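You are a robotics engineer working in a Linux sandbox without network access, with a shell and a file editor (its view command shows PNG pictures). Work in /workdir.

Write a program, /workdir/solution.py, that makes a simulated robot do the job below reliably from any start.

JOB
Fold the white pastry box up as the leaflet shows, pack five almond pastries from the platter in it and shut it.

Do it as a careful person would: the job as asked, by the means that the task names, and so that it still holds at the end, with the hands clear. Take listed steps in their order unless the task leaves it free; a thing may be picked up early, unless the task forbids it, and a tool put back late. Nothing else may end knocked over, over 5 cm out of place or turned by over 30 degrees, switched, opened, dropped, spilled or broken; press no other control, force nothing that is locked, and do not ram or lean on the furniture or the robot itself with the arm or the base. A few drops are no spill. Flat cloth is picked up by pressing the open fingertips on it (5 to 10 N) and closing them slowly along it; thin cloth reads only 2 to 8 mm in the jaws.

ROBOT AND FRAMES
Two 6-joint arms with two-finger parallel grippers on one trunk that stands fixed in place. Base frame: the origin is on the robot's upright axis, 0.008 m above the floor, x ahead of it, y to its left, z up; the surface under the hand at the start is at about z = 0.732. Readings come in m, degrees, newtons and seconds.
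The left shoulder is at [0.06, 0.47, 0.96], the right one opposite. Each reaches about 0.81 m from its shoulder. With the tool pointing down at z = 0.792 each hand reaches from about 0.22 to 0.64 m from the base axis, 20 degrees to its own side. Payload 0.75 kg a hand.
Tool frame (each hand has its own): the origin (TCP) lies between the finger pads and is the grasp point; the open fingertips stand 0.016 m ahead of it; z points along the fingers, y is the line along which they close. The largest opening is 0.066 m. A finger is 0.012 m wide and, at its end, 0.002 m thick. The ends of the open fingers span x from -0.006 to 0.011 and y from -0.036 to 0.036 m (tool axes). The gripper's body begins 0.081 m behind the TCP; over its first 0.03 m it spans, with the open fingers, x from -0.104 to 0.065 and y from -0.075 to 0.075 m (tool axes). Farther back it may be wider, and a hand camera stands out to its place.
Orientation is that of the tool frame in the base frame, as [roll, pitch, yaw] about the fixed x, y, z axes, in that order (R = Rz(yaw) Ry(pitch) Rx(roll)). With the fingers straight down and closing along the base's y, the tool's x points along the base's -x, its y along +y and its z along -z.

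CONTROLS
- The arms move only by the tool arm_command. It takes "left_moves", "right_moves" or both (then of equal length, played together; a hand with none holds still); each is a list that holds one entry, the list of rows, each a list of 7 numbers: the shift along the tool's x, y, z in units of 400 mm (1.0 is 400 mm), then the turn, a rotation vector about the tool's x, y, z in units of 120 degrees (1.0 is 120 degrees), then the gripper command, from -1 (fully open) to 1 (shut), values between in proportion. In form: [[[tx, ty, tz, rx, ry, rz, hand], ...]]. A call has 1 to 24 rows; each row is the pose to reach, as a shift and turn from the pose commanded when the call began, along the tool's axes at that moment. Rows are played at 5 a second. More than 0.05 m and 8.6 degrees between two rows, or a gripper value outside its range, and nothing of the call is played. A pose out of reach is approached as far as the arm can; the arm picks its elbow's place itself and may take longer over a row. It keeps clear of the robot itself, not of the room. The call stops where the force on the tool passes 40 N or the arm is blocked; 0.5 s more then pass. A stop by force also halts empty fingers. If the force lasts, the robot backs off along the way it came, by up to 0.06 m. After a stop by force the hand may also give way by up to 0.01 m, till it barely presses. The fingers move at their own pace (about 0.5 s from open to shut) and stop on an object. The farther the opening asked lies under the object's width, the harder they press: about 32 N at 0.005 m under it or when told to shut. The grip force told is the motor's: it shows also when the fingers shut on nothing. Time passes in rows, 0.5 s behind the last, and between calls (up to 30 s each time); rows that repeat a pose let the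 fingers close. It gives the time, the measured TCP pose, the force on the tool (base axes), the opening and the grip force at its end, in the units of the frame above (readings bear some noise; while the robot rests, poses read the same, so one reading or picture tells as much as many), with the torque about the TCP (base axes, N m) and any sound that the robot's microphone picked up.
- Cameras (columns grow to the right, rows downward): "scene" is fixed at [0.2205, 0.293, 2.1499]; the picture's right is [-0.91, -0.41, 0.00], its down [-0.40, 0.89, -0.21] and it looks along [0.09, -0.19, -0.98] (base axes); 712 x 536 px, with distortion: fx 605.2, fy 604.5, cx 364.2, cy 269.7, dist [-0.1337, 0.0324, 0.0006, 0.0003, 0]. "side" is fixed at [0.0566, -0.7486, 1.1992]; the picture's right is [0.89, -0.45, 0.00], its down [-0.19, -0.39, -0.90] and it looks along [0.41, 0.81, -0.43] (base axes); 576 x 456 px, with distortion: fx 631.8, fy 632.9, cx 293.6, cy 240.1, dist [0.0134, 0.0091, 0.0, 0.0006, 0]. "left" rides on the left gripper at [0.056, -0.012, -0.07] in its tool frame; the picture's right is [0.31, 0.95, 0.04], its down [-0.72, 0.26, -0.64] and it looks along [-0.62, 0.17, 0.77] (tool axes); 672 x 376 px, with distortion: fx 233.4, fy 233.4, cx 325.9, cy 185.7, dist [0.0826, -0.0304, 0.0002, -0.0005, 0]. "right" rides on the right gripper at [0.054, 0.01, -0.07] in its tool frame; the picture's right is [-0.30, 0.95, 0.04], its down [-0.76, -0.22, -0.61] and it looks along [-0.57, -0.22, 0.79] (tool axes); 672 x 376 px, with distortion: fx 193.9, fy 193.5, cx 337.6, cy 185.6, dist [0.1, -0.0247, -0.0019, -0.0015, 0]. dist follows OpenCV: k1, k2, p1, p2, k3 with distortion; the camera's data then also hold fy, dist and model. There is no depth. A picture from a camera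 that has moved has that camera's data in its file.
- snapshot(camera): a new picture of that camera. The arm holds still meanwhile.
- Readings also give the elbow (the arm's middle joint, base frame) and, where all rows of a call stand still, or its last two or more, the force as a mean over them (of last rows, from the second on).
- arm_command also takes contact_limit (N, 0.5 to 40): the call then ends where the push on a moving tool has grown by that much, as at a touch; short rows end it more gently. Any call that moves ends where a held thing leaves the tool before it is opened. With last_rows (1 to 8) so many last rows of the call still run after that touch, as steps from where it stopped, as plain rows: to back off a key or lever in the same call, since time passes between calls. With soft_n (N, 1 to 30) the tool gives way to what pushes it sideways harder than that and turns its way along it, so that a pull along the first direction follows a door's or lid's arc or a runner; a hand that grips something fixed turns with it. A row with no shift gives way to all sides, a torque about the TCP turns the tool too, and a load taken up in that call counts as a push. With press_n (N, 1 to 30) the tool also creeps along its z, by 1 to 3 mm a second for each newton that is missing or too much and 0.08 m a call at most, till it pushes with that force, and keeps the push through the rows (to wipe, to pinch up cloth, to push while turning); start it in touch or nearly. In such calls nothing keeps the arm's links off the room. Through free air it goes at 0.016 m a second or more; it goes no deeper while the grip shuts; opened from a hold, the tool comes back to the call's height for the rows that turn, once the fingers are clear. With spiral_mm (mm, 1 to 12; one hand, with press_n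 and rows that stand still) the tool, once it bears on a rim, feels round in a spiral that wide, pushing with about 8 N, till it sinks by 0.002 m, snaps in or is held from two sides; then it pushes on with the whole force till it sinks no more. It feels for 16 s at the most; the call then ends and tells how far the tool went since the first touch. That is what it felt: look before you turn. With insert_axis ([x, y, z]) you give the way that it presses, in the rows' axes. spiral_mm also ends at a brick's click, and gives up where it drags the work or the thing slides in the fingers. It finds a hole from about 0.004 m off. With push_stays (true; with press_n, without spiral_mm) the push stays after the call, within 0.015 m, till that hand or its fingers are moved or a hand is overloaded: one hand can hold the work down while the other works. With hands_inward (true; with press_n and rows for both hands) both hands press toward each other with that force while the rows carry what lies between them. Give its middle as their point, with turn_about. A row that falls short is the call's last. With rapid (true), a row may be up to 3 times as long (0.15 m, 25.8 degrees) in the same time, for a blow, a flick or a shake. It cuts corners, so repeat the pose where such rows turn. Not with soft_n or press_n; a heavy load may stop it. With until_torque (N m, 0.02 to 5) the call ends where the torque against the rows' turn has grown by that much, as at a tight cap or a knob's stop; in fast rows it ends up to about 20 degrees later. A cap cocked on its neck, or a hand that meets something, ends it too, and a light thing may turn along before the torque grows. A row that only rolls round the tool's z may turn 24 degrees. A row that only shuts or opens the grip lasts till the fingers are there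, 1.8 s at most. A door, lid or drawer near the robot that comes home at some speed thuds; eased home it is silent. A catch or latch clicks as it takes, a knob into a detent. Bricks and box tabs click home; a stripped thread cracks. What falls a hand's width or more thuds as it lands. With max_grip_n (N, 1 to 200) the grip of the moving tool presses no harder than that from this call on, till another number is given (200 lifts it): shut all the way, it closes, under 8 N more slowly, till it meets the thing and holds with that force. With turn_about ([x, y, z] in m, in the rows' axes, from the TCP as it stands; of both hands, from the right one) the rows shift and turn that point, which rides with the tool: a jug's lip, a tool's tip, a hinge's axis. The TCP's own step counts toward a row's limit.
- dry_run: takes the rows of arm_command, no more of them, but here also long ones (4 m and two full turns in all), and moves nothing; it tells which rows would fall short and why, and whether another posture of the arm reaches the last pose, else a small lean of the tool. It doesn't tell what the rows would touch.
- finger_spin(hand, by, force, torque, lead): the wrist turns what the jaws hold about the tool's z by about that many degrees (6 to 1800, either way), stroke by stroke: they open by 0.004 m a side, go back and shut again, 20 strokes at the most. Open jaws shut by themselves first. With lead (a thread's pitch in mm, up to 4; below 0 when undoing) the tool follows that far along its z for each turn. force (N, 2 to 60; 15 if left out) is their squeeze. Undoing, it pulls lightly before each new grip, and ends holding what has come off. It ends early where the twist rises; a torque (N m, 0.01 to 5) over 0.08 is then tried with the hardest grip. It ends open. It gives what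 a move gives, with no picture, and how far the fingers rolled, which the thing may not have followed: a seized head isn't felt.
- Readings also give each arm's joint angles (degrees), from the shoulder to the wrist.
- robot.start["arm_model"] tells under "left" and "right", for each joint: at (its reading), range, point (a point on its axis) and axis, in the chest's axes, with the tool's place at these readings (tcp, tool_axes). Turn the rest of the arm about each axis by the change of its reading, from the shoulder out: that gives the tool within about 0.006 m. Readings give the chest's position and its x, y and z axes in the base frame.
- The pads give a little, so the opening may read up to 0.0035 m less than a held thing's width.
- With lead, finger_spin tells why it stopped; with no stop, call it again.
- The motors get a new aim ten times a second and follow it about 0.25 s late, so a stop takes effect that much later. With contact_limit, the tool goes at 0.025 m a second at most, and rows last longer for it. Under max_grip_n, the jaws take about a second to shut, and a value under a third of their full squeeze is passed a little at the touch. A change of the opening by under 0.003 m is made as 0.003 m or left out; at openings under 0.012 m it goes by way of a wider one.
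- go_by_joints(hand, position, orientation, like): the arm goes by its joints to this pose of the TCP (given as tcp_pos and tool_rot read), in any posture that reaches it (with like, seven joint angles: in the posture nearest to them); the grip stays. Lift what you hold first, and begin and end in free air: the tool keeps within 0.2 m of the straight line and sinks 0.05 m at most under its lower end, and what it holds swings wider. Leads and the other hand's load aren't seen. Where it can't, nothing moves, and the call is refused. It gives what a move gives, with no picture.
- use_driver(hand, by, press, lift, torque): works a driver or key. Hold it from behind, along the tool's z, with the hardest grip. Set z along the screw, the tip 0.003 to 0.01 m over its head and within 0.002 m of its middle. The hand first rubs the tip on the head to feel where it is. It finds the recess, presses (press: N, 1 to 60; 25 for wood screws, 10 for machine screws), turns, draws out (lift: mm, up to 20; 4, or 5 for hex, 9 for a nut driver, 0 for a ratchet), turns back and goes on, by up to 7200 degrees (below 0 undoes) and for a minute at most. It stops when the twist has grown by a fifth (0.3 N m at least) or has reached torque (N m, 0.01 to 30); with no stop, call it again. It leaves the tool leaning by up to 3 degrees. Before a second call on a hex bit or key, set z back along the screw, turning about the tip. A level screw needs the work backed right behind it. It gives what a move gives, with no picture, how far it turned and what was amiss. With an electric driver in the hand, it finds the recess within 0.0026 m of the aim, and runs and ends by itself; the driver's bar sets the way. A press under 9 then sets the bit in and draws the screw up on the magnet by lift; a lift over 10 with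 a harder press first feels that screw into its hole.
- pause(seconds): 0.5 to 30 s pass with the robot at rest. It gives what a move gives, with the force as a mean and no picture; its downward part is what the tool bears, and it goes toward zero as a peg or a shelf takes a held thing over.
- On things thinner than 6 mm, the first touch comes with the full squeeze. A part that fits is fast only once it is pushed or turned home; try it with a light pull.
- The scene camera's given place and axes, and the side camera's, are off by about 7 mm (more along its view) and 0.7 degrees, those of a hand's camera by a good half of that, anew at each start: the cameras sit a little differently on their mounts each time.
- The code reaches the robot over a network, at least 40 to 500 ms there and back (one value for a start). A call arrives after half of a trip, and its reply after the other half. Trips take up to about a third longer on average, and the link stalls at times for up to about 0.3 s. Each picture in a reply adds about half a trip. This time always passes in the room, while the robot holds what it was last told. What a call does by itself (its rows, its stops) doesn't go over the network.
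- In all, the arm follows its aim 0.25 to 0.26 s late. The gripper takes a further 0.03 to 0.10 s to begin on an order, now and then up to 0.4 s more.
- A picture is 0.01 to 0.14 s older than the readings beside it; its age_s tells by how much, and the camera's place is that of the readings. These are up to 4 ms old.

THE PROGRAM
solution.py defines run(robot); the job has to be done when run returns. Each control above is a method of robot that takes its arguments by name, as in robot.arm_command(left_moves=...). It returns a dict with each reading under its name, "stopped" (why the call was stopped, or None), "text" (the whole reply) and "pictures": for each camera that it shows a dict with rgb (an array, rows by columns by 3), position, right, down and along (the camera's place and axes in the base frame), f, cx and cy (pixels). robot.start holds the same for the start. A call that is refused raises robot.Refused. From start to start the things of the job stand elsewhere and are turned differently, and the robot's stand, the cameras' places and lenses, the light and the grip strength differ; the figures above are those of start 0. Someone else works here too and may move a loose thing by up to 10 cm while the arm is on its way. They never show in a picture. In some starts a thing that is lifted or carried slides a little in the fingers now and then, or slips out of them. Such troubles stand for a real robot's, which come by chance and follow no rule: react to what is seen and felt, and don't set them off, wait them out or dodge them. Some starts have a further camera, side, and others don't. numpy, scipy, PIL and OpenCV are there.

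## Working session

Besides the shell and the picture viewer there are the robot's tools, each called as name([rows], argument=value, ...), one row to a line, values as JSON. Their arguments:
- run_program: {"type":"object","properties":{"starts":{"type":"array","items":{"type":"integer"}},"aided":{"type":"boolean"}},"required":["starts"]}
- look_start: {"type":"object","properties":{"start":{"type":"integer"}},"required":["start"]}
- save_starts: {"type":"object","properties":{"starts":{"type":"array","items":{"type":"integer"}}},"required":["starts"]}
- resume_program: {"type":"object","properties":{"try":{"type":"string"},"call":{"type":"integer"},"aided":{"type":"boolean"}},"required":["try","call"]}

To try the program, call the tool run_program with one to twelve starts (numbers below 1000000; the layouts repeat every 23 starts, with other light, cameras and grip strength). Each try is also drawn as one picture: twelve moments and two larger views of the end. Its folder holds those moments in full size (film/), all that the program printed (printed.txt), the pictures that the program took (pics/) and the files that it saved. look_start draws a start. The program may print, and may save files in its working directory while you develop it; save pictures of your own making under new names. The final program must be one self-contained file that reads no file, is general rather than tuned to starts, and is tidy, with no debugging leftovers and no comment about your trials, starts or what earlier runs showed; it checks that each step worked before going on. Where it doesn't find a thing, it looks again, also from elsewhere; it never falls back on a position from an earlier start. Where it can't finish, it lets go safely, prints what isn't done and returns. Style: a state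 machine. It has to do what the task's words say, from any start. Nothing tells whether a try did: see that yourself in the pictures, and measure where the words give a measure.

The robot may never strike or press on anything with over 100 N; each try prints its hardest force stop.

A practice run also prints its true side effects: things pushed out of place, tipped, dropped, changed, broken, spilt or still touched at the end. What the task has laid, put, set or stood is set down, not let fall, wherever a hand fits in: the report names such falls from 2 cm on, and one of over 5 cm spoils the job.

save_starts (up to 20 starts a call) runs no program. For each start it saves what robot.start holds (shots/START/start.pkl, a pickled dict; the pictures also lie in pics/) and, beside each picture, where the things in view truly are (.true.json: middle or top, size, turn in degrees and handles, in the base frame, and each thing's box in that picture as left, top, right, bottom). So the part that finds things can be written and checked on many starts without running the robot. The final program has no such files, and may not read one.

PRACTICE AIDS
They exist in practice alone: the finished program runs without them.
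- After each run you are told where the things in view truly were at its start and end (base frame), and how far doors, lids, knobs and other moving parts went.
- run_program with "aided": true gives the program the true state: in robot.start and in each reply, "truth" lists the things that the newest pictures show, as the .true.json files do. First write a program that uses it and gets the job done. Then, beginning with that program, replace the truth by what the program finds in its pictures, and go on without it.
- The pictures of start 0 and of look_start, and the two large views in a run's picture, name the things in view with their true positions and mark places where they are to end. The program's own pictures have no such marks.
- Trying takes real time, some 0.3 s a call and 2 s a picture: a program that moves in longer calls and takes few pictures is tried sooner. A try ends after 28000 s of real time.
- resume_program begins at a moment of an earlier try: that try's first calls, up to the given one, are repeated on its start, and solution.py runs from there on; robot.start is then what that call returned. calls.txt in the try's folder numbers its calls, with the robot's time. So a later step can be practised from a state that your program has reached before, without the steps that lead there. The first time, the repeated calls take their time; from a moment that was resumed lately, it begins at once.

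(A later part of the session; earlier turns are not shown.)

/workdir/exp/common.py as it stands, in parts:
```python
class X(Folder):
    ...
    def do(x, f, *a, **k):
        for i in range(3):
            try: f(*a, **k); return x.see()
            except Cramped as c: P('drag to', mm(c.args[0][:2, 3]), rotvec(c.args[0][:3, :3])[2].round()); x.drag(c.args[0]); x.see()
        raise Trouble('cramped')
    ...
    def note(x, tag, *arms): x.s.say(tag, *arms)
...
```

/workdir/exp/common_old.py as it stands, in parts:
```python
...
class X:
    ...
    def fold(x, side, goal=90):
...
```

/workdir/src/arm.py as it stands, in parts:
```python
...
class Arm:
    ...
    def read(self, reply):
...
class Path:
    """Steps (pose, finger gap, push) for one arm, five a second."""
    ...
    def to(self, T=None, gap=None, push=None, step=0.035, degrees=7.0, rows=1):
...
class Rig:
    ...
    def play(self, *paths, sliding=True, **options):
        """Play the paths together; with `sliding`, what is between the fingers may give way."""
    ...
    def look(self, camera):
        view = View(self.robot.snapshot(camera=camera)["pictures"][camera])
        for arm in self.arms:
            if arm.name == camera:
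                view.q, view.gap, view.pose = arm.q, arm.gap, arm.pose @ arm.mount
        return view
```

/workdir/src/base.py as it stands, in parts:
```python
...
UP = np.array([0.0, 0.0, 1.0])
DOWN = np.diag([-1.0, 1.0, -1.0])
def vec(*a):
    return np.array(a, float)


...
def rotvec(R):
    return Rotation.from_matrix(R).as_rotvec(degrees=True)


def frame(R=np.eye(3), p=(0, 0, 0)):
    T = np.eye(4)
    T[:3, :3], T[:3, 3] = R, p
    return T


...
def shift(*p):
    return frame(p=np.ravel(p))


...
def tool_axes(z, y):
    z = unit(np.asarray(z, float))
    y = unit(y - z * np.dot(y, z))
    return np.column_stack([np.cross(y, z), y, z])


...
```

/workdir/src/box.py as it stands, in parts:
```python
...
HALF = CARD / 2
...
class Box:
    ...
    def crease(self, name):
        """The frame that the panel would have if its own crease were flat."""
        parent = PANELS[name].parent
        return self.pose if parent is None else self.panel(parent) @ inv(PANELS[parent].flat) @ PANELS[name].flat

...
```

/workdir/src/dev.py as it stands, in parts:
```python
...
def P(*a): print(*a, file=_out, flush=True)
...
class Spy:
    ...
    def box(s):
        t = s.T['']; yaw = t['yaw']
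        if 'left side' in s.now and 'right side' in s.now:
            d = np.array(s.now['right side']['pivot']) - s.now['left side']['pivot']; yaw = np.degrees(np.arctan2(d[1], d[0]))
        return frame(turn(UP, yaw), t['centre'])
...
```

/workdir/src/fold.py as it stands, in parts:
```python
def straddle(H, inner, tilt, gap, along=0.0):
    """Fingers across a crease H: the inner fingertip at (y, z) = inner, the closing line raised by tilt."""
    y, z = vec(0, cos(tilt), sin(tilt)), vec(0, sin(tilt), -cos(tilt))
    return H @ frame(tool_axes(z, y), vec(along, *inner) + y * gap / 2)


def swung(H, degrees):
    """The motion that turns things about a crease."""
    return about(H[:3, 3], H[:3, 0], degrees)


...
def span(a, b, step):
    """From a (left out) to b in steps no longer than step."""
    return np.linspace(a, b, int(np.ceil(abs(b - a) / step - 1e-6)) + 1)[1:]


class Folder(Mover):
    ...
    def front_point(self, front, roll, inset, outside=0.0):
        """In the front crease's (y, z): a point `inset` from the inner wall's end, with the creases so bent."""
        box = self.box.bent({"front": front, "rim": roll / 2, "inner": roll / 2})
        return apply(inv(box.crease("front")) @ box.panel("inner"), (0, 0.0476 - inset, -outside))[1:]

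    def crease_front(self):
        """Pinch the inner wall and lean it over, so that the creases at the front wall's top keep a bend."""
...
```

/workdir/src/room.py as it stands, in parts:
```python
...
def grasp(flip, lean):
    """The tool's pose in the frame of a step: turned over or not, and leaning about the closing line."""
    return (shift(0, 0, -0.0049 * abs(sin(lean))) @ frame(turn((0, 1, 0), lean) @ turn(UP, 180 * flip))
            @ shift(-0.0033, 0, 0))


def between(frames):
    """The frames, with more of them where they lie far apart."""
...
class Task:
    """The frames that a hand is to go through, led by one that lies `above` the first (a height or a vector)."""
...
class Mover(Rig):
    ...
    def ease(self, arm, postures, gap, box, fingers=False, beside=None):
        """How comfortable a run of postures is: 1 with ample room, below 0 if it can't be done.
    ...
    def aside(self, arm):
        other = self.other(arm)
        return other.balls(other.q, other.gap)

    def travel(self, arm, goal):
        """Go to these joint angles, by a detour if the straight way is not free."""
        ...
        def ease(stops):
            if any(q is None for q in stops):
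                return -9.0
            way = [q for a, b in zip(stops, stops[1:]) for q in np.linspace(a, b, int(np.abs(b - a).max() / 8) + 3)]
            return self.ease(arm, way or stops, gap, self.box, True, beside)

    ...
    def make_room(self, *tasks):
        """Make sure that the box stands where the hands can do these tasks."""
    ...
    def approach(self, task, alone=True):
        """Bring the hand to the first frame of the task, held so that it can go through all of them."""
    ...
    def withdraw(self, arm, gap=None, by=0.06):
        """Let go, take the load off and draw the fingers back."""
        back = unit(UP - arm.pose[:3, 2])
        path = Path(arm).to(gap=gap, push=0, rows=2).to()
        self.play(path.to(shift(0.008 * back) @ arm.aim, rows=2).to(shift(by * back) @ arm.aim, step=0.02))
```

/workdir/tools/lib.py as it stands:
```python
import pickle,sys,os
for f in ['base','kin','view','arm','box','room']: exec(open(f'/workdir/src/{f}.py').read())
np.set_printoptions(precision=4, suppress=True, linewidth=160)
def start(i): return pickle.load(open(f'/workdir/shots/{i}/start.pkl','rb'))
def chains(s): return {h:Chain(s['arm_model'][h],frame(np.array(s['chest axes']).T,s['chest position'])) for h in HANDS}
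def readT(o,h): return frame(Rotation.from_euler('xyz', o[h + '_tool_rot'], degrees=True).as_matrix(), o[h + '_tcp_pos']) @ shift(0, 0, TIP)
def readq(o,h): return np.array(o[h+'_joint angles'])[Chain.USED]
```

```bash
cd /workdir && cat src/fold.py src/dev.py exp/common.py exp/model.py exp/e5.py tools/mx.sh
```

```text
def straddle(H, inner, tilt, gap, along=0.0):
    """Fingers across a crease H: the inner fingertip at (y, z) = inner, the closing line raised by tilt."""
    y, z = vec(0, cos(tilt), sin(tilt)), vec(0, sin(tilt), -cos(tilt))
    return H @ frame(tool_axes(z, y), vec(along, *inner) + y * gap / 2)


def swung(H, degrees):
    """The motion that turns things about a crease."""
    return about(H[:3, 3], H[:3, 0], degrees)


def opening(slant, depth):
    """Finger gap round a panel that meets the closing line at `slant`, its edge `depth` up the outer finger."""
    return max(CARD, (depth * cos(slant) + CARD) / sin(slant) - 0.096 * depth)


def span(a, b, step):
    """From a (left out) to b in steps no longer than step."""
    return np.linspace(a, b, int(np.ceil(abs(b - a) / step - 1e-6)) + 1)[1:]


class Folder(Mover):
    """The folds of the box."""

    def lift_ear(self, name):
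        """Press beside the crease with one finger and raise the ear's end with the other."""
        arm, H, length = self.left, self.box.crease(name), PANELS[name].length
        gap, inner, start, top = length + 0.005, (-0.005, HALF), -2.1, 46
        frames = [straddle(H, inner, tilt, gap) for tilt in (start, top)]
        path = self.approach(Task(arm, frames, OPEN)).to(straddle(H, (-0.006, 0.012), start, OPEN), step=0.02)
        path.to(straddle(H, (-0.006, HALF + 0.001), start, OPEN), step=0.004)
        path.to(straddle(H, (-0.006, HALF), start, OPEN), push=-2 * UP).to().to(frames[0], gap).to()
        self.play(path.to(push=-13 * UP).to(gap=gap - 0.012).to(rows=5), max_grip_n=7)
        inset, path = arm.gap + 0.001 - length, Path(arm)
        for tilt in span(start, top, 3.5):
            inner = (-inset - 0.004 * tilt / top, HALF)
            path.to(straddle(H, inner, tilt, arm.gap), push=-14 * UP - 4 * H[:3, 1])
        self.play(path)
        self.note('lifted', arm)
        path = Path(arm)
        for tilt in span(top, 24, 6):
            path.to(straddle(H, inner, tilt, arm.gap), push=-8 * UP)
        self.play(path.to(straddle(H, inner, 24, OPEN), OPEN, push=0, rows=2))
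        self.withdraw(arm)
        self.box.angles[name] = 20

    def raise_by_ear(self, side, top=54):
        """Take the raised back ear across its width and turn the side up with it."""
        arm, H, width = self.left, self.box.crease(side + " side"), 0.0454
        along = apply(inv(H) @ self.box.panel(side + " back ear"), (0, 0.029, 0))[0]
        F = straddle(H, (0.0023, HALF), -1, width, along)
        path = self.approach(Task(arm, [F, swung(H, top) @ F], OPEN, 20))
        path.to(shift(0.012 * UP) @ F, step=0.02).to(shift(0.003 * UP) @ F, rows=2)
        path.to(gap=width + 0.002, rows=2).to(F, width - 0.015, push=-3 * UP, rows=3).to(rows=3)
        self.play(path, max_grip_n=22)
        path = Path(arm)
        for tilt in span(0, top, 3.5):
            path.to(swung(H, tilt) @ F, push=-8 * UP)
        self.play(path.to(rows=8))
        self.note('top', arm)
        path = Path(arm)
        for tilt in span(top, top - 22, 6):
            path.to(swung(H, tilt) @ F, push=-3 * UP)
        self.play(path, max_grip_n=200)
        self.withdraw(arm, 0.06)
        self.box.angles[side + " side"] = 25

    def astride(self, name, angle, height, along=0.0):
        """Fingers astride a wall bent to angle, their tips `height` from its crease."""
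        H = self.box.crease(name)
        return straddle(H, (height * cos(angle), height * sin(angle)), angle - 90, 0, along)

    def turn_up(self, name, goal, first, room=0.0, along=0.0, hold=3.0, steepest=50):
        """One stroke: close the fingers round a panel's edge, the tool tilted by `first`, and bend it toward goal.

        `room` is how far the crease floats over the table; it is brought down as the fingers close.
        """
        arm, H, angle, length = self.left, self.box.crease(name), self.box.angles[name], PANELS[name].length
        first = max(first, angle - 90)
        depth = min((length - 0.004) * sin(angle - first), (length * sin(angle) + room - 0.002) / cos(first))
        shut = 90 if depth > 0.029 else 58

        def width(slant):
            return opening(slant, depth)

        def holding(tilt, slant):
            a = tilt + slant
            edge = length * vec(cos(a), sin(a)) + HALF * vec(sin(a), -cos(a))
            return straddle(H, edge + depth * vec(sin(tilt), -cos(tilt)), tilt, -width(slant), along)

        slant, last = angle - first, min(steepest, goal - shut + 3)
        start, wide = holding(first, slant), min(OPEN, width(slant) + 0.018)
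        path = self.approach(Task(arm, [start, holding(first, shut), holding(last, shut)], wide, 10, 0.05))
        path.to(start @ shift(0, 0.002, -0.004), step=0.015).to().to(start, width(slant), rows=3)
        path.to(push=-7 * UP)
        for s in span(slant, shut, 3.5):
            path.to(holding(first, s), max(0, width(s) - 0.010))
        self.play(path.to(gap=0, rows=2)); self.note('shut', arm)
        slant = min(np.arange(slant, 91), key=lambda s: abs(width(s) - arm.gap - 0.001) - s * 1e-7)
        path = Path(arm).to(holding(first, slant), step=0.004)
        for tilt in span(first, last, 3.5):
            path.to(holding(tilt, slant))
        self.play(path); self.note(f'top {slant:.0f}', arm)
        self.take(self.robot.pause(seconds=hold))
        path = Path(arm)
        for tilt in span(last, max(-10, 0.58 * (last + slant) - slant), 6):
            path.to(holding(tilt, slant), push=-2 * UP)
        self.play(path)
        self.withdraw(arm, min(OPEN, arm.gap + 0.022), by=0.05)
        self.box.angles[name] = 0.57 * (last + slant)

    def twist_ear(self, name, goal=132):
        """Pinch an ear of a standing side and swing it in, leaning on it so that the box stays put."""
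        arm, H, angle = self.left, self.box.crease(name), self.box.angles[name]
        up = np.sign(H[2, 0])
        F = H @ frame(tool_axes((-up, 0, 0), UP), (0.004 * up, 0.034, 0))
        path = self.approach(Task(arm, [swung(H, a) @ F for a in (angle, 65, goal)], 0.025, 20, 0.04))
        path.to(swung(H, angle) @ F, step=0.015).to(gap=0, rows=3).to().to(push=-12 * UP)
        for a in span(angle, goal, 7):
            path.to(swung(H, a) @ F)
        path.to(rows=6)
        for a in span(goal, 0.55 * goal, 7):
            path.to(swung(H, a) @ F)
        self.play(path)
        self.withdraw(arm, 0.022, by=0.04)
        self.box.angles[name] = 0.53 * goal

    def drag(self, goal):
        """Slide the empty box to another pose with the fingertips on its floor."""
        arm, options = self.left, []
        for spot in ((0, 0.03), (-0.05, 0.04), (0.05, 0.04), (0, -0.03)):
            start = straddle(self.box.pose, (spot[1] - 0.03, HALF), 0, 0.06, spot[0])
            end = goal @ inv(self.box.pose) @ start
            task = Task(arm, [start, end], 0.06, 30, 0.07)
            options.append((self.choose(arm, task.frames, 0.06, task.leans, None)[0], task))
        task = max(options, key=lambda option: option[0])[1]
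        _, start, end = task.frames
        path = self.approach(task, alone=False).to(shift(0.006 * UP) @ start, step=0.02)
        self.play(path.to(start, push=-7 * UP, rows=3).to(end, step=0.008, degrees=1.5).to())
        self.withdraw(arm, by=0.07)
        self.box.pose = goal

    def fold_side(self, side):
        name = side + " side"
        for _ in range(4):
            if self.see().angles[side + " back ear"] > 9:
                break
            self.lift_ear(side + " back ear")
        self.raise_by_ear(side)
        assert self.see().angles[name] > 10
        for _ in range(4):
            angle = self.box.angles[name]
            if angle < 75:
                self.turn_up(name, 137, 0 if angle < 45 else -12, hold=3 if angle < 45 else 12)
                self.see()

    def raise_front(self):
        """The left hand lifts the box by its near side, the right gets under the front flap and stands it up."""
        left, right, box = self.left, self.right, self.box
        hold = self.astride("near side", box.angles["near side"], 0.015, 0.0)
        lifted = swung(box.panel("flap") @ shift(0, PANELS["flap"].length, 0), -5) @ hold
        H = box.crease("front")

        def pushing(out, height):
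            return straddle(H, (out, height), 0, 0, 0.07) @ frame(turn(UP, 90))

        arc = [pushing(0.103 * cos(a) - 0.010, 0.103 * sin(a) - 0.038) for a in (28, 36, 44, 52, 60)]
        arc += [pushing(0.064 * cos(a) + 0.004, 0.064 * sin(a) - 0.003) for a in (66, 74, 82, 90, 95)]
        before, under = pushing(0.12, 0.006), pushing(0.096, 0.004)
        lifting = Task(left, [hold, lifted], 0.03, 30)
        raising = Task(right, [before, under, *arc], 0, (-25, 25, -35, 35, -45, 45), 0.04)
        self.make_room(lifting, raising)
        self.play(self.approach(lifting, alone=False).to(hold, step=0.02).to(gap=0, rows=3).to().to(lifted, step=0.008))
        self.play(self.approach(raising, alone=False).to(before, step=0.015).to(under, step=0.008)); self.note('under', left, right)
        self.play(Path(left).to(hold, rows=8).to(push=-8 * UP), Path(right).to(arc[0], rows=8)); self.note('down', left, right)
        path = Path(right)
        for F in arc[1:]:
            path.to(F, step=0.006)
        self.play(path); self.note('up', left, right)
        self.take(self.robot.pause(seconds=8))
        path = Path(right)
        for a in span(90, 48, 5):
            path.to(pushing(0.064 * cos(a) + 0.004 + 0.02 * max(0, 1 - (a - 48) / 21), 0.064 * sin(a) - 0.003))
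        self.play(path)
        self.play(Path(right).to(pushing(0.12, 0.08), step=0.02))
        self.withdraw(left, 0.025)
        box.angles["front"] = 50

    def front_point(self, front, roll, inset, outside=0.0):
        """In the front crease's (y, z): a point `inset` from the inner wall's end, with the creases so bent."""
        box = self.box.bent({"front": front, "rim": roll / 2, "inner": roll / 2})
        return apply(inv(box.crease("front")) @ box.panel("inner"), (0, 0.0476 - inset, -outside))[1:]

    def crease_front(self):
        """Pinch the inner wall and lean it over, so that the creases at the front wall's top keep a bend."""
        arm, H, angles = self.left, self.box.crease("front"), self.box.angles
        front, roll = angles["front"], angles["rim"] + angles["inner"]

        def holding(front, roll):
            tilt, depth = max(-10, front + roll - 90), 0.036
            gap = opening(front + roll - tilt, depth)
            outer = self.front_point(front, roll, 0, HALF) + depth * vec(sin(tilt), -cos(tilt))
            return straddle(H, outer, tilt, -gap, 0.025), gap

        way = [holding(*angles) for angles in np.linspace((front, roll), (62, 90), 24)]
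        start, gap = way[0]
        path = self.approach(Task(arm, [F for F, _ in way[::3] + way[-1:]], min(OPEN, gap + 0.024), 20))
        path.to(start, step=0.015).to(gap=gap, rows=3)
        for F, gap in way[1:]:
            path.to(F, max(0, gap - 0.008), push=-4 * UP)
        self.play(path); self.note('creased', arm)
        self.take(self.robot.pause(seconds=10))
        path = Path(arm)
        for angles in np.linspace((62, 90), (52, 48), 10):
            path.to(holding(*angles)[0], push=0)
        self.play(path)
        self.withdraw(arm, 0.025, by=0.055)
        self.box.angles.update(front=50, rim=24, inner=24)

    def lock_front(self):
        """Roll the inner wall over the ears with one finger and squeeze it home against the other."""
        arm, H, angles = self.left, self.box.crease("front"), self.box.angles
        first = angles["rim"] + angles["inner"]

        def rolling(roll):
            front = np.interp(roll, (first, 105), (angles["front"], 90))
            tip = self.front_point(front, roll, 0.009, HALF + np.interp(roll, (70, 110), (0.0017, 0)))
            gap = np.interp(roll, (100, 150), (0.064, HALF - tip[0]))
            return straddle(H, tip, np.interp(roll, (80, 135), (25, 0)), gap), gap

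        start, gap = rolling(first)
        frames = [rolling(roll)[0] for roll in (first, 100, 140, 180)]
        path = self.approach(Task(arm, frames, gap, 20, 0.03 * UP + 0.02 * H[:3, 1]))
        path.to(shift(0.008 * H[:3, 1]) @ start, step=0.012).to(start, rows=2)
        for stop in (80, 105, 130, 150, 180):
            for roll in span(first if stop == 80 else roll, stop, 3.5):
                F, gap = rolling(roll)
                path.to(F, max(0, gap - np.interp(roll, (140, 160), (0, 0.01))), push=-4 * UP)
            self.play(path); self.note(f'roll {stop}', arm); path = Path(arm)
        self.play(path.to(swung(H, 5) @ F, 0, push=-8 * UP, rows=3).to(rows=3)); self.note('home', arm)
        self.play(Path(arm).to(F, rows=2))
        self.withdraw(arm, 0.03)
        self.box.angles.update(front=90, rim=90, inner=90)




import pickle, json, time, traceback
np.set_printoptions(precision=4, suppress=True, linewidth=160)
_out = open('out.txt', 'w')
def P(*a): print(*a, file=_out, flush=True)
def I(x): return ','.join(str(int(round(v))) for v in x)
def mm(x): return (np.asarray(x) * 1000).round(1)

class Spy:
    def __init__(s, robot):
        s.r = robot; s.start = robot.start; s.Refused = robot.Refused; s.n = 0; s.T = {}; s.all = []; s.upd(robot.start)
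    def upd(s, o):
        s.o = {**s.__dict__.get("o", {}), **o}; s.now = {}; s.all = o.get('truth') or []
        for t in s.all:
            if 'box' in t['name']: s.T[t['name'][17:]] = t; s.now[t['name'][17:]] = t
    def __getattr__(s, name):
        def f(**kw):
            s.n += 1; o = getattr(s.r, name)(**kw); s.upd(o)
            extra = [l for l in o['text'].split('\n') if l and not l.startswith(('stops so', 'time_s', 'left_', 'right_', 'chest', 'left joints', 'right joints'))]
            if extra and name != 'snapshot': P('   !', s.n, *extra)
            return o
        return f
    def box(s):
        t = s.T['']; yaw = t['yaw']
        if 'left side' in s.now and 'right side' in s.now:
            d = np.array(s.now['right side']['pivot']) - s.now['left side']['pivot']; yaw = np.degrees(np.arctan2(d[1], d[0]))
        return frame(turn(UP, yaw), t['centre'])
    def angles(s):
        last = s.__dict__.setdefault('last', {}); new = {k: t['now'] for k, t in sorted(s.T.items()) if abs(t.get('now', 0) - last.get(k, 0)) > 1.4}; last.update(new)
        return ' '.join(f"{''.join(w[0] for w in k.split())}={a:.0f}" for k, a in new.items())
    def say(s, tag, *arms):
        B = s.box(); b = s.T['']; bs = f"B{I(B[:3,3]*1000)} {b['yaw']:.0f}/{b['tilt']}"
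        P(f'{s.n:3d} {tag}', *[f"{a.name[0]}{I((inv(B)@a.tips)[:3,3]*1000)} e{I(B[:3,:3].T@(a.tips[:3,3]-a.aim[:3,3])*1000)} F{I(a.force)} g{a.gap*1000:.0f}/{a.grip:.0f}" for a in arms],
          bs * (bs != s.__dict__.get('bs')), s.angles()); s.bs = bs

def D6(x): return frame(Rotation.from_rotvec(x[:3], degrees=True).as_matrix(), np.array(x[3:]) / 1000)

NAMES = {'front wall': 'front', 'wall top': 'rim', 'inner wall': 'inner', 'back wall': 'back', 'lid': 'lid', 'lid flap': 'flap'}
for _a, _b in (('left', 'near'), ('right', 'far')):
    for _c, _d in (('side', 'side'), ('front ear', 'front ear'), ('back ear', 'back ear'), ('lid wing', 'wing')): NAMES[f'{_a} {_c}'] = f'{_b} {_d}'
def true_box(s, z=None):
    box = Box(s.box(), {NAMES[k]: t['now'] for k, t in s.T.items() if k in NAMES})
    A = [(apply(inv(box.pose), box.crease(NAMES[k])[:3, 3]), t['pivot']) for k, t in s.now.items() if k in NAMES] + [(np.zeros(3), s.T['']['centre'])]
    if len(A) > 3:
        a, b = (np.array([complex(*x[i][:2]) for x in A]) for i in (0, 1))
        r = ((b - b.mean()) * (a - a.mean()).conj()).sum(); r /= abs(r); c = b.mean() - r * a.mean()
        box.pose = frame(turn(UP, np.degrees(np.angle(r))), (c.real, c.imag, box.pose[2, 3]))
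    if z: box.pose[2, 3] = z
    return box
class X(Folder):
    def __init__(x, robot):
        x.s = Spy(robot)
        if 'arm_model' not in robot.start or 'left' not in robot.start.get('pictures', {}) or 'right' not in robot.start['pictures']:
            x.s.start = dict(robot.start); x.s.start['arm_model'] = MODEL
            x.s.start['pictures'] = {h: x.s.snapshot(camera=h)['pictures'][h] for h in HANDS}
        super().__init__(x.s); x.L = L = x.left; x.R = R = x.right
        L.offset = vec(0.62, 0.07, 0.14, -1.72, -0.26, 0.89); L.mount = D6([0.24, -0.54, -0.01, 1.56, 4.57, -2.75]) @ L.mount
        R.offset = vec(1.8, .3, -.3, -3.7, -.8, -4.2)
        for a in x.arms: x.jump(a, a.angles(shift(0, 0, .012) @ a.pose))
        x.table = .7399; x.see()
        if 'Mock' in str(x.s.r):
            import os; x.box.angles.update({n: a for n in PANELS for k, a in json.loads(os.environ.get('A', '{}')).items() if n.endswith(k)})
            if 'B' in os.environ: x.box.pose[:2, 3] = eval(os.environ['B'])
        x.origin = frame(p=(.411, .2, .7414)); x.things = [block(frame(turn(UP, 145), (.49, -.202, .74)), (-.073, -.165, 0), (.073, .165, .03))]
    def do(x, f, *a, **k):
        for i in range(3):
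            try: f(*a, **k); return x.see()
            except Cramped as c: P('drag to', mm(c.args[0][:2, 3]), rotvec(c.args[0][:3, :3])[2].round()); x.drag(c.args[0]); x.see()
        raise Trouble('cramped')
    def see(x):
        if x.box and 'Mock' in str(x.s.r): return x.box
        x.take(x.s.pause(seconds=1)); x.look('scene'); x.box = true_box(x.s, 0.7414); x.note('see'); return x.box
    def note(x, tag, *arms): x.s.say(tag, *arms)
    def go(x, tag, *paths, **k): x.play(*paths, **k); x.note(tag, *[p.arm for p in paths])

def run(robot):
    try: main(X(robot))
    except Exception: P(traceback.format_exc()[-500:])
MODEL = {'left': {'at': [52.01, 17.61, 0.0, 77.26, 0.05, 85.93, 51.91], 'range': [[-175.0, 175.0], [-104.0, 70.0], [0.0, 0.0], [2.0, 178.0], [-175.0, 175.0], [-105.0, 126.0], [-175.0, 175.0]], 'point': [[0.06, 0.47, -0.0481], [0.06, 0.47, 0.0], [0.06, 0.47, 0.0], [0.1508, 0.3537, 0.2679], [0.2735, 0.1967, 0.2509], [0.3348, 0.1182, 0.2425], [0.3338, 0.1192, 0.1377]], 'axis': [[0.0, 0.0, -1.0], [0.7881, 0.6155, 0.0], [0.0, 0.0, 0.0], [0.7881, 0.6155, 0.0], [-0.6133, 0.7853, 0.0849], [0.7881, 0.6156, -0.0009], [0.0093, -0.0103, 0.9999]], 'slides': [False, False, False, False, False, False, False], 'tcp': [0.333, 0.1202, 0.0427], 'tool_axes': [[-1.0, 0.0009, 0.0085], [0.001, 0.9999, 0.0103], [-0.0085, 0.0103, -0.9999]]}, 'right': {'at': [40.64, 7.6, 0.0, 86.35, 0.05, 86.64, 40.59], 'range': [[-175.0, 175.0], [-104.0, 70.0], [0.0, 0.0], [2.0, 178.0], [-175.0, 175.0], [-105.0, 126.0], [-175.0, 175.0]], 'point': [[0.06, -0.47, -0.048], [0.06, -0.47, 0.0], [0.06, -0.47, 0.0], [0.1349, -0.4057, 0.2895], [0.2863, -0.2758, 0.2757], [0.362, -0.2108, 0.2689], [0.3611, -0.2114, 0.1641]], 'axis': [[0.0, 0.0, 1.0], [-0.6513, 0.7588, 0.0], [0.0, 0.0, 0.0], [-0.6513,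 0.7588, 0.0], [0.757, 0.6498, -0.0688], [-0.6513, 0.7588, 0.0008], [-0.0083, -0.0061, -0.9999]], 'slides': [False, False, False, False, False, False, False], 'tcp': [0.3604, -0.212, 0.0691], 'tool_axes': [[-1.0, -0.0001, 0.0076], [-0.0001, 1.0, -0.0061], [-0.0076, -0.0061, -1.0]]}}

def main(x):
    x.do(x.raise_front); x.travel(x.R,x.R.angles(frame(DOWN,(.35,-.3,.92)))); x.look('side')
    x.do(x.crease_front); x.look('side')
    x.do(x.lock_front); x.look('side')
#!/bin/bash
/workdir/tools/mk.sh src/base.py src/kin.py src/view.py src/arm.py src/box.py src/room.py src/fold.py src/dev.py exp/model.py exp/common.py "$@"
```

```bash
cd /workdir && ls runs | tail -5 && cat runs/032_start2/out.txt && ls runs/032_start2 runs/032_start2/pics runs/032_start2/film && cat tools/out.sh tools/mk.sh
```

```text
028_start2
029_start2
030_start2
031_start2
032_start2
  6 see B386,257,741 1/0 lfe=68 ls=78 rbe=68 rfe=68 rs=82
drag to [425.8 257.3] 1.0
 11 see B418,255,741 4/0 lbe=68
 15 under l-114,2,19 e-2,1,-2 F4,-8,-6 g2/23 r-66,-190,-22 e0,-1,-1 F-7,-10,5 g0/19 B416,256,766 4/5 ls=75
 16 down l-116,1,14 e-1,3,0 F-3,4,8 g2/23 r-70,-179,5 e2,-4,-5 F-8,-13,4 g0/18 B418,258,742 5/1 fw=14 iw=7 ls=77 wt=8
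 17 up l-115,1,14 e-1,4,-1 F-2,5,7 g2/22 r-68,-99,57 e4,-5,-4 F-11,-19,4 g0/18 B417,261,741 6/0 fw=85 iw=3 lfe=88 rfe=88 rs=73 wt=4
 23 see  fw=48 iw=1 lfe=76 rfe=73 wt=1
 28 creased l-23,-100,58 e0,0,2 F2,-2,10 g4/6 B416,258,741 6/0 fw=74 iw=56 lfe=84 ls=71 rfe=84 wt=15
 33 see B416,260,741 6/0 fw=48 iw=32 lfe=72 rfe=72 wt=2
 36 roll 80 l0,-198,79 e-3,1,-7 F10,-6,-4 g64/0 B405,363,741 5/0 fw=33 iw=30 lfe=68 rfe=68
 37 roll 105 l0,-217,51 e-2,1,-2 F-8,5,3 g64/0 B402,399,741 5/0 fw=23 iw=28 wt=-1
 38 roll 130 l0,-216,26 e-1,3,-3 F-9,6,2 g48/0  fw=37
 39 roll 150 l-1,-216,15 e-2,2,-4 F2,-1,4 g24/0  
 40 roll 180 l0,-224,8 e-2,3,-3 F-9,8,3 g0/19  
 41 home l-4,-222,-1 e-6,5,-12 F6,-5,-6 g0/18  
 45 see  
runs/032_start2:
calls.txt
film
film.png
out.txt
pics
printed.txt
solution.py

runs/032_start2/film:
00_268s.png
01_282s.png
02_301s.png
03_326s.png
04_332s.png
05_344s.png
06_364s.png
07_383s.png
08_409s.png
09_441s.png
10_443s.png
11_444s.png

runs/032_start2/pics:
164_scene.json
164_scene.png
165_left.json
165_left.png
166_right.json
166_right.png
170_scene.json
170_scene.png
175_scene.json
175_scene.png
188_scene.json
188_scene.png
190_side.json
190_side.png
199_scene.json
199_scene.png
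200_side.json
200_side.png
212_scene.json
212_scene.png
213_side.json
213_side.png
#!/bin/bash
cd /workdir; date; n=$(ls runs | tail -1 | cut -d_ -f1); for d in runs/${n}_*; do echo $d; cat $d/out.txt; done
#!/bin/bash
cd /workdir; cat "$@" > solution.py; python3 -m py_compile solution.py && date
```

View /workdir/start0/pics/000_side.png

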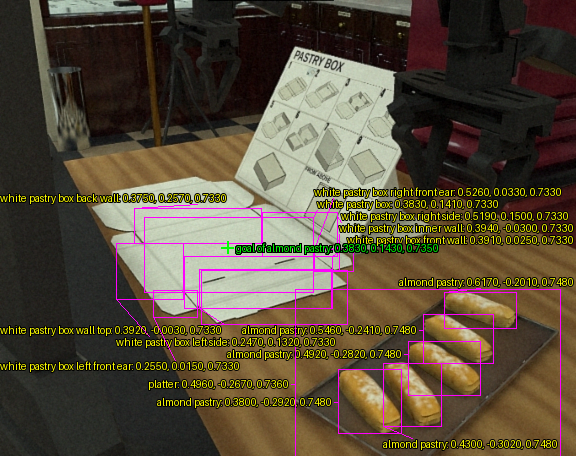

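```bash
cd /workdir && python3 -c "
from PIL import Image
a=Image.open('runs/032_start2/pics/200_side.png');b=Image.open('runs/032_start2/film/07_383s.png');print(a.size,b.size)
w=a.size[0]+b.size[0];h=max(a.size[1],b.size[1]);c=Image.new('RGB',(w,h));c.paste(a,(0,0));c.paste(b,(a.size[0],0));c.save('/tmp/v.png')"
```

```text
(576, 456) (640, 400)
```

View /tmp/v.png

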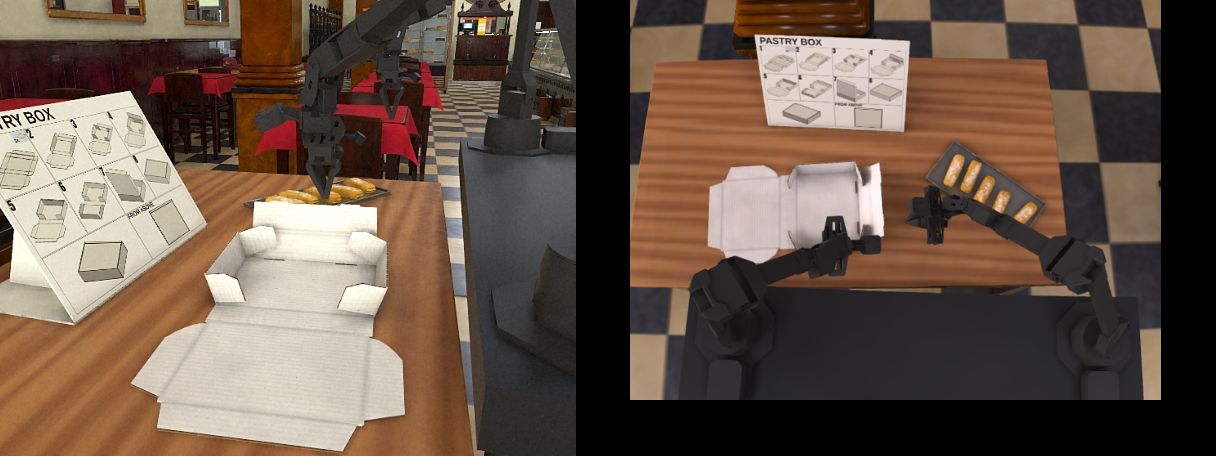

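```bash
cd /workdir
python3 - <<'E'
s=open('src/fold.py').read()
i=s.index('    def crease_front(self):')
open('exp/old_front.txt','w').write(s[i:])
s=s[:i]+'''    def pin(self, u, v):
        """Both fingertips on the flat card, side by side across the box."""
        return self.box.pose @ frame(tool_axes(-UP, vec(1, 0, 0)), (u, v, HALF))

    def press(self, task, force):
        F = task.frames[1]
        path = self.approach(task, alone=False).to(shift(0.006 * UP) @ F, step=0.02)
        self.play(path.to(F, push=-force * UP, rows=3).to())

    def lock_front(self):
        """The left hand pins the box; the right rolls the inner wall over the ears and squeezes it home."""
        arm, H, angles = self.right, self.box.crease("front"), self.box.angles
        first = angles["rim"] + angles["inner"]

        def rolling(total):
            front = min(90, total - first)
            roll = total - front
            tip = self.front_point(front, roll, 0.011, HALF + np.interp(roll, (30, 110), (0.0017, 0)))
            if total < 90:
                tip = self.front_point(front, roll, 0, HALF) + (0.0017, -0.011)
            gap = min(0.064, HALF - tip[0] + np.interp(roll, (90, 150), (0.02, 0)) + (roll < 90))
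            return straddle(H, tip, np.interp(roll, (60, 150), (-24, 0)), gap), gap

        begin = angles["front"] + first
        start, gap = rolling(begin)
        pinning = Task(self.left, [self.pin(0, 0.116)], 0.06, (20, 30), 0.06)
        task = Task(arm, [rolling(total)[0] for total in (begin, 90, 135, 180, 225, 270)], gap, 30, 0.02 * UP + 0.02 * H[:3, 1])
        self.make_room(task, pinning)
        self.press(pinning, 16)
        path = self.approach(task, alone=False)
        path.to(shift(0.008 * H[:3, 1]) @ start, step=0.012).to(start, rows=2)
        total = begin
        for stop in (100, 140, 180, 210, 240, 270):
            for total in span(total, stop, 4):
                F, gap = rolling(total)
                path.to(F, max(0, gap - np.interp(total, (230, 250), (0, 0.01))))
            self.play(path); self.note(f'total {stop}', arm, self.left); path = Path(arm)
        self.play(path.to(swung(H, 6) @ F, 0, push=-8 * UP, rows=3).to(rows=3)); self.note('home', arm)
        self.play(Path(arm).to(F, rows=2))
        self.withdraw(arm, 0.03)
        self.withdraw(self.left)
        self.box.angles.update(front=90, rim=90, inner=90)
'''
open('src/fold.py','w').write(s)
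E
cat > exp/e5.py <<'E'
def main(x):
    x.travel(x.R,x.R.angles(frame(DOWN,(.35,-.3,.92))))
    x.do(x.lock_front); x.look('side')
E
tools/mx.sh exp/e5.py; cat tools/mock.py | head -70; A='{"side":73,"ear":70,"front":48}' B=.417,.261 python3 tools/mock.py; cat /tmp/mock/out.txt
```

```text
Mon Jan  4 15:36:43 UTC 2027
"""ideal-kinematics mock: catches python errors only"""
import sys,os,pickle,runpy,json,copy
exec(open('/workdir/tools/lib.py').read())
class Mock:
    class Refused(Exception): pass
    def __init__(s,i):
        s.start=start(i); s.c=chains(s.start); s.T={h:readT(s.start,h)@shift(0,0,-TIP) for h in HANDS}; s.g={h:.066 for h in HANDS}; s.t=0; s.n=0
        d=json.load(open(f'/workdir/shots/{i}/pics/000_scene.true.json')); s.truth=d if isinstance(d,list) else d['things']; s.start['truth']=s.truth
        for t in s.truth:
            for k,a in json.loads(os.environ.get('A','{}')).items():
                if t['name'].endswith(k): t['now']=a
    def rep(s):
        s.n+=1; o=dict(stopped=None,text='',truth=s.truth,time_s=s.t)
        for h in HANDS:
            T=s.T[h]; q=s.c[h].inverse(T@shift(0,0,TIP))
            o.update({h+'_tcp_pos':T[:3,3].tolist(),h+'_tool_rot':Rotation.from_matrix(T[:3,:3]).as_euler('xyz',degrees=True).tolist(),h+'_joint angles':np.insert(q,2,0).tolist(),h+'_finger_gap':s.g[h],h+'_finger_force':10.,h+'_ft_force':[0,0,10.],h+'_torque':[0,0,0.]})
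        return o
    def arm_command(s,left_moves=None,right_moves=None,**k):
        for h,m in zip(HANDS,(left_moves,right_moves)):
            if m:
                assert len(m[0])<=24; r=np.array(m[0][-1]); n=len(m[0])
                s.T[h]=s.T[h]@frame(Rotation.from_rotvec(r[3:6]*120,degrees=True).as_matrix(),r[:3]*.4); s.g[h]=(1-r[6])*.033
        s.t+=n*.2+.8; return s.rep()
    def go_by_joints(s,hand,position,orientation,like=None):
        s.T[hand]=frame(Rotation.from_euler('xyz',orientation,degrees=True).as_matrix(),position); s.t+=2; return s.rep()
    def pause(s,seconds): s.t+=seconds; return s.rep()
    def snapshot(s,camera): s.t+=.4; return dict(pictures={camera:s.start['pictures'][camera]},text='',stopped=None,truth=s.truth)
if __name__=='__main__':
    os.makedirs('/tmp/mock',exist_ok=True); os.chdir('/tmp/mock'); m=Mock(int(sys.argv[1]) if len(sys.argv)>1 else 2)
    runpy.run_path('/workdir/solution.py')['run'](m); print('mock ok',m.n,'calls',round(m.t),'s')
mock ok 10 calls 24 s
  4 see B411,200,741 0/0 i=73 lbe=70 lfe=70 ls=73 rfe=70
drag to [397. 111.] 0.0
(robot))
         ~~~~^^^^^^^^^^
  File "/workdir/solution.py", line 947, in main
    x.do(x.lock_front); x.look('side')
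    ~~~~^^^^^^^^^^^^^^
  File "/workdir/solution.py", line 933, in do
    try: f(*a, **k); return x.see()
         ~^^^^^^^^^
  File "/workdir/solution.py", line 851, in lock_front
    path = self.approach(task, alone=False)
  File "/workdir/solution.py", line 616, in approach
    raise Trouble(f"the {arm.name} hand has no room")
<run_path>.Trouble: the right hand has no room
```

```bash
cd /workdir && cat > /tmp/dbg.py <<'E'
def main(x):
    x.travel(x.R,x.R.angles(frame(DOWN,(.35,-.3,.92))))
    oa=x.approach
    def ap(task,alone=True):
        arm=task.arm
        for lean in task.leans:
            for flip in (0,1):
                G=grasp(flip,lean); ps=[arm.angles(F@G) for F in between(task.frames)]
                P(arm.name,lean,flip,round(x.ease(arm,ps,task.gap,None),2),round(x.ease(arm,ps,task.gap,x.box),2),round(x.ease(arm,ps,task.gap,x.box,beside=x.aside(arm)),2))
        r=oa(task,alone); P('chosen',rotvec(arm.grasp[:3,:3])); return r
    x.approach=ap
    x.do(x.lock_front); x.look('side')
E
tools/mx.sh /tmp/dbg.py; A='{"side":73,"ear":70,"front":48}' B=.417,.261 python3 tools/mock.py; grep -v " -9.0 -9.0" /tmp/mock/out.txt | head -50
```

```text
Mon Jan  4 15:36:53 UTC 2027
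mock ok 10 calls 24 s
  4 see B411,200,741 0/0 i=73 lbe=70 lfe=70 ls=73 rfe=70
drag to [397. 111.] 0.0
left -30 0 1.0 -0.67 -0.67
left -30 1 1.0 0.25 0.25
left -20 0 1.0 -0.03 -0.03
left -20 1 1.0 0.8 0.8
left -10 0 1.0 0.43 0.43
left -10 1 1.0 1.0 1.0
left 0 0 1.0 0.78 0.78
left 0 1 1.0 0.78 0.78
left 10 0 1.0 0.99 0.99
left 10 1 1.0 0.43 0.43
left 20 0 1.0 -0.07 -0.07
left 20 1 1.0 -0.03 -0.03
left 30 0 -2.02 -2.02 -2.02
left 30 1 0.2 -0.77 -0.77
chosen [ 0. 10.  0.]
left 20 0 1.0 1.0 1.0
left 20 1 1.0 1.0 1.0
left 30 0 1.0 1.0 1.0
left 30 1 1.0 1.0 1.0
chosen [ 0. 20.  0.]
right 0 0 0.3 0.3 -1.22
right 0 1 0.09 0.09 -1.16
right 10 0 1.0 1.0 -1.12
right 10 1 0.94 0.94 -1.19
right 20 0 0.56 0.56 -0.83
right 20 1 0.63 0.63 -1.0
right 30 0 0.37 0.37 -0.42
right 30 1 0.36 0.36 -0.66
de')
    ~~~~^^^^^^^^^^^^^^
  File "/workdir/solution.py", line 933, in do
    try: f(*a, **k); return x.see()
         ~^^^^^^^^^
  File "/workdir/solution.py", line 851, in lock_front
    path = self.approach(task, alone=False)
  File "/workdir/solution.py", line 954, in ap
    r=oa(task,alone); P('chosen',rotvec(arm.grasp[:3,:3])); return r
  File "/workdir/solution.py", line 616, in approach
    raise Trouble(f"the {arm.name} hand has no room")
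<run_path>.Trouble: the right hand has no room
```

```bash
cd /workdir && sed -i 's/0.06, (20, 30), 0.06)/0.06, (-20, -30), 0.06)/' src/fold.py && tools/mx.sh exp/e5.py; A='{"side":73,"ear":70,"front":48}' B=.417,.261 python3 tools/mock.py; cat /tmp/mock/out.txt | head -50
```

```text
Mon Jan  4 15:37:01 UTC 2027
mock ok 21 calls 52 s
  4 see B411,200,741 0/0 i=73 lbe=70 lfe=70 ls=73 rfe=70
drag to [397. 111.] 0.0
 13 total 100 r-12,-202,87 e2,4,7 F0,0,10 g64/10 l-23,32,-8 e-9,5,-10 F0,0,10 g60/10  
 14 total 140 r-12,-176,76 e2,5,7 F0,0,10 g64/10 l-23,32,-8 e-9,5,-10 F0,0,10 g60/10  
 15 total 180 r-12,-165,55 e2,4,7 F0,0,10 g63/10 l-23,32,-8 e-9,5,-10 F0,0,10 g60/10  
 16 total 210 r-12,-163,40 e2,4,7 F0,0,10 g50/10 l-23,32,-8 e-9,5,-10 F0,0,10 g60/10  
 17 total 240 r-12,-164,28 e1,4,7 F0,0,10 g23/10 l-23,32,-8 e-9,5,-10 F0,0,10 g60/10  
 18 total 270 r-6,-169,43 e7,8,30 F0,0,10 g0/10 l-23,32,-8 e-9,5,-10 F0,0,10 g60/10  
 19 home r-15,-177,9 e-2,-1,-4 F0,0,10 g0/10  
```

resume_program(try="032_start2", call=152, aided=true)

```text
start 2: the program ran to its end; ended at 433 s after 22 calls; force stops 0; side effects: pillow box inner is still touched; pillow box back is still touched; picture: runs/033_start2/film.png
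truly, at the start (base frame, m): white pastry box middle [0.411, 0.2, 0.741], turned 0.0 degrees; almond pastry middle [0.442, -0.242, 0.756], turned -24.0 degrees; white pastry box inside top [0.411, 0.201, 0.743], turned 0.0 degrees; almond pastry middle [0.414, -0.311, 0.756], turned 137.0 degrees; almond pastry middle [0.486, -0.195, 0.756], turned -28.0 degrees; almond pastry middle [0.548, -0.107, 0.756], turned -23.0 degrees; almond pastry middle [0.532, -0.158, 0.756], turned 157.0 degrees; white pastry box left front ear middle [0.274, 0.083, 0.741], turned to -0.0 degrees (shut 90.0, open 0.0); white pastry box front wall middle [0.41, 0.083, 0.741], turned to -0.0 degrees (shut 90.0, open 0.0); white pastry box wall top middle [0.41, 0.055, 0.741], turned to -0.0 degrees (shut 90.0, open 0.0); white pastry box left side middle [0.275, 0.201, 0.741], turned to 0.0 degrees (shut 90.0, open 0.0); white pastry box inner wall middle [0.41, 0.028, 0.741], turned to -0.0 degrees (shut 90.0, open 0.0); platter middle [0.49, -0.202, 0.745], turned 145.0 degrees; white pastry box left back ear middle [0.276, 0.316, 0.741], turned to 0.0 degrees (shut 90.0, open 0.0); white pastry box back wall middle [0.412, 0.316, 0.741], turned to -0.0 degrees (shut 90.0, open 0.0); white pastry box right front ear middle [0.546, 0.081, 0.741], turned to -0.0 degrees (shut 90.0, open 0.0)
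truly, at the end (base frame, m): white pastry box middle [0.387, 0.167, 0.741], turned 1.0 degrees; almond pastry middle [0.442, -0.242, 0.756], turned -24.0 degrees; white pastry box inside top [0.387, 0.168, 0.743], turned 1.0 degrees; almond pastry middle [0.414, -0.311, 0.756], turned 137.0 degrees; almond pastry middle [0.486, -0.195, 0.756], turned -28.0 degrees; almond pastry middle [0.548, -0.107, 0.756], turned -23.0 degrees; almond pastry middle [0.532, -0.158, 0.756], turned 157.0 degrees; white pastry box inner wall middle [0.388, 0.105, 0.799], turned to 10.0 degrees (shut 90.0, open 0.0); white pastry box back wall middle [0.386, 0.283, 0.741], turned to -0.0 degrees (shut 90.0, open 0.0); white pastry box wall top middle [0.388, 0.079, 0.792], turned to 64.8 degrees (shut 90.0, open 0.0); white pastry box front wall middle [0.388, 0.075, 0.766], turned to 91.1 degrees (shut 90.0, open 0.0); white pastry box left back ear middle [0.292, 0.264, 0.772], turned to 67.4 degrees (shut 90.0, open 0.0); white pastry box left front ear middle [0.292, 0.094, 0.772], turned to 124.7 degrees (shut 90.0, open 0.0); white pastry box lid middle [0.385, 0.394, 0.741], turned to 0.0 degrees (shut 90.0, open 0.0); white pastry box right back ear middle [0.48, 0.266, 0.772], turned to 68.1 degrees (shut 90.0, open 0.0); white pastry box right front ear middle [0.484, 0.096, 0.772], turned to 125.1 degrees (shut 90.0, open 0.0)
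truly, parts that move: white pastry box left front ear turns from 90 (shut) to 0 (open) degrees: -0 at the start, -0 to 135.2 on the way, 124.7 at the end; white pastry box front wall turns from 90 (shut) to 0 (open) degrees: -0 at the start, -0 to 100.6 on the way, 91.1 at the end; white pastry box wall top turns from 90 (shut) to 0 (open) degrees: -0 at the start, -0 to 64.8 on the way, 64.8 at the end; white pastry box left side turns from 90 (shut) to 0 (open) degrees: 0 at the start, 0 to 77.6 on the way, 76.6 at the end; white pastry box inner wall turns from 90 (shut) to 0 (open) degrees: -0 at the start, -0 to 14.3 on the way, 10 at the end; white pastry box left back ear turns from 90 (shut) to 0 (open) degrees: 0 at the start, 0 to 67.5 on the way, 67.4 at the end; white pastry box back wall turns from 90 (shut) to 0 (open) degrees: -0 at the start, -0 to 1.1 on the way, -0 at the end; white pastry box right front ear turns from 90 (shut) to 0 (open) degrees: -0 at the start, -0 to 135.8 on the way, 125.1 at the end
```

```bash
cd /workdir && tools/out.sh
```

```text
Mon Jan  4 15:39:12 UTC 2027
runs/033_start2
  6 see B417,261,741 6/0 fw=48 lbe=68 lfe=76 ls=77 rfe=73 rs=73
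drag to [377.4 140.8] 6.0
 13 see B387,167,741 1/0 fw=46 rbe=68
 17 total 100 r0,-119,79 e1,-1,-1 F-6,-14,3 g64/0 l-2,119,1 e-3,3,-1 F-2,3,21 g60/0  fw=89 iw=4 lfe=89 rfe=89 wt=4
 18 total 140 r1,-92,71 e1,0,3 F-6,-15,7 g63/0 l-2,119,1 e-3,3,-1 F-2,4,21 g60/0  fw=97 iw=12 lfe=117 rfe=118 wt=17
 19 total 180 r1,-77,59 e1,4,11 F-8,-16,8 g64/0 l-2,119,1 e-3,3,-1 F-1,3,19 g60/0  fw=100 lfe=126 rfe=126 wt=44
 20 total 210 r1,-69,58 e1,9,26 F-9,-18,16 g51/0 l-2,119,1 e-3,3,-1 F-1,3,18 g60/0  iw=14 lfe=134 rfe=135 wt=51
 21 total 240 r1,-62,59 e1,17,39 F-6,-12,17 g24/3 l-2,119,1 e-3,3,-1 F-2,1,20 g60/0  lfe=135 wt=54
 22 total 270 r1,-69,58 e2,19,45 F5,21,13 g0/16 l-2,119,1 e-3,3,-1 F0,2,19 g60/0  fw=91 iw=10 lfe=125 rfe=125 wt=65
ock_front
    self.play(path.to(swung(H, 6) @ F, 0, push=-8 * UP, rows=3).to(rows=3)); self.note('home', arm)
    ~~~~~~~~~^^^^^^^^^^^^^^^^^^^^^^^^^^^^^^^^^^^^^^^^^^^^^^^^^^^^^^^^^^^^^^
  File "solution.py", line 331, in play
    goals.append(np.r_[path.arm.command(T, push), gap])
                       ~~~~~~~~~~~~~~~~^^^^^^^^^
  File "solution.py", line 269, in command
    raise Trouble(f"a pose is out of the {self.name} arm's reach")
<run_path>.Trouble: a pose is out of the right arm's reach
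```

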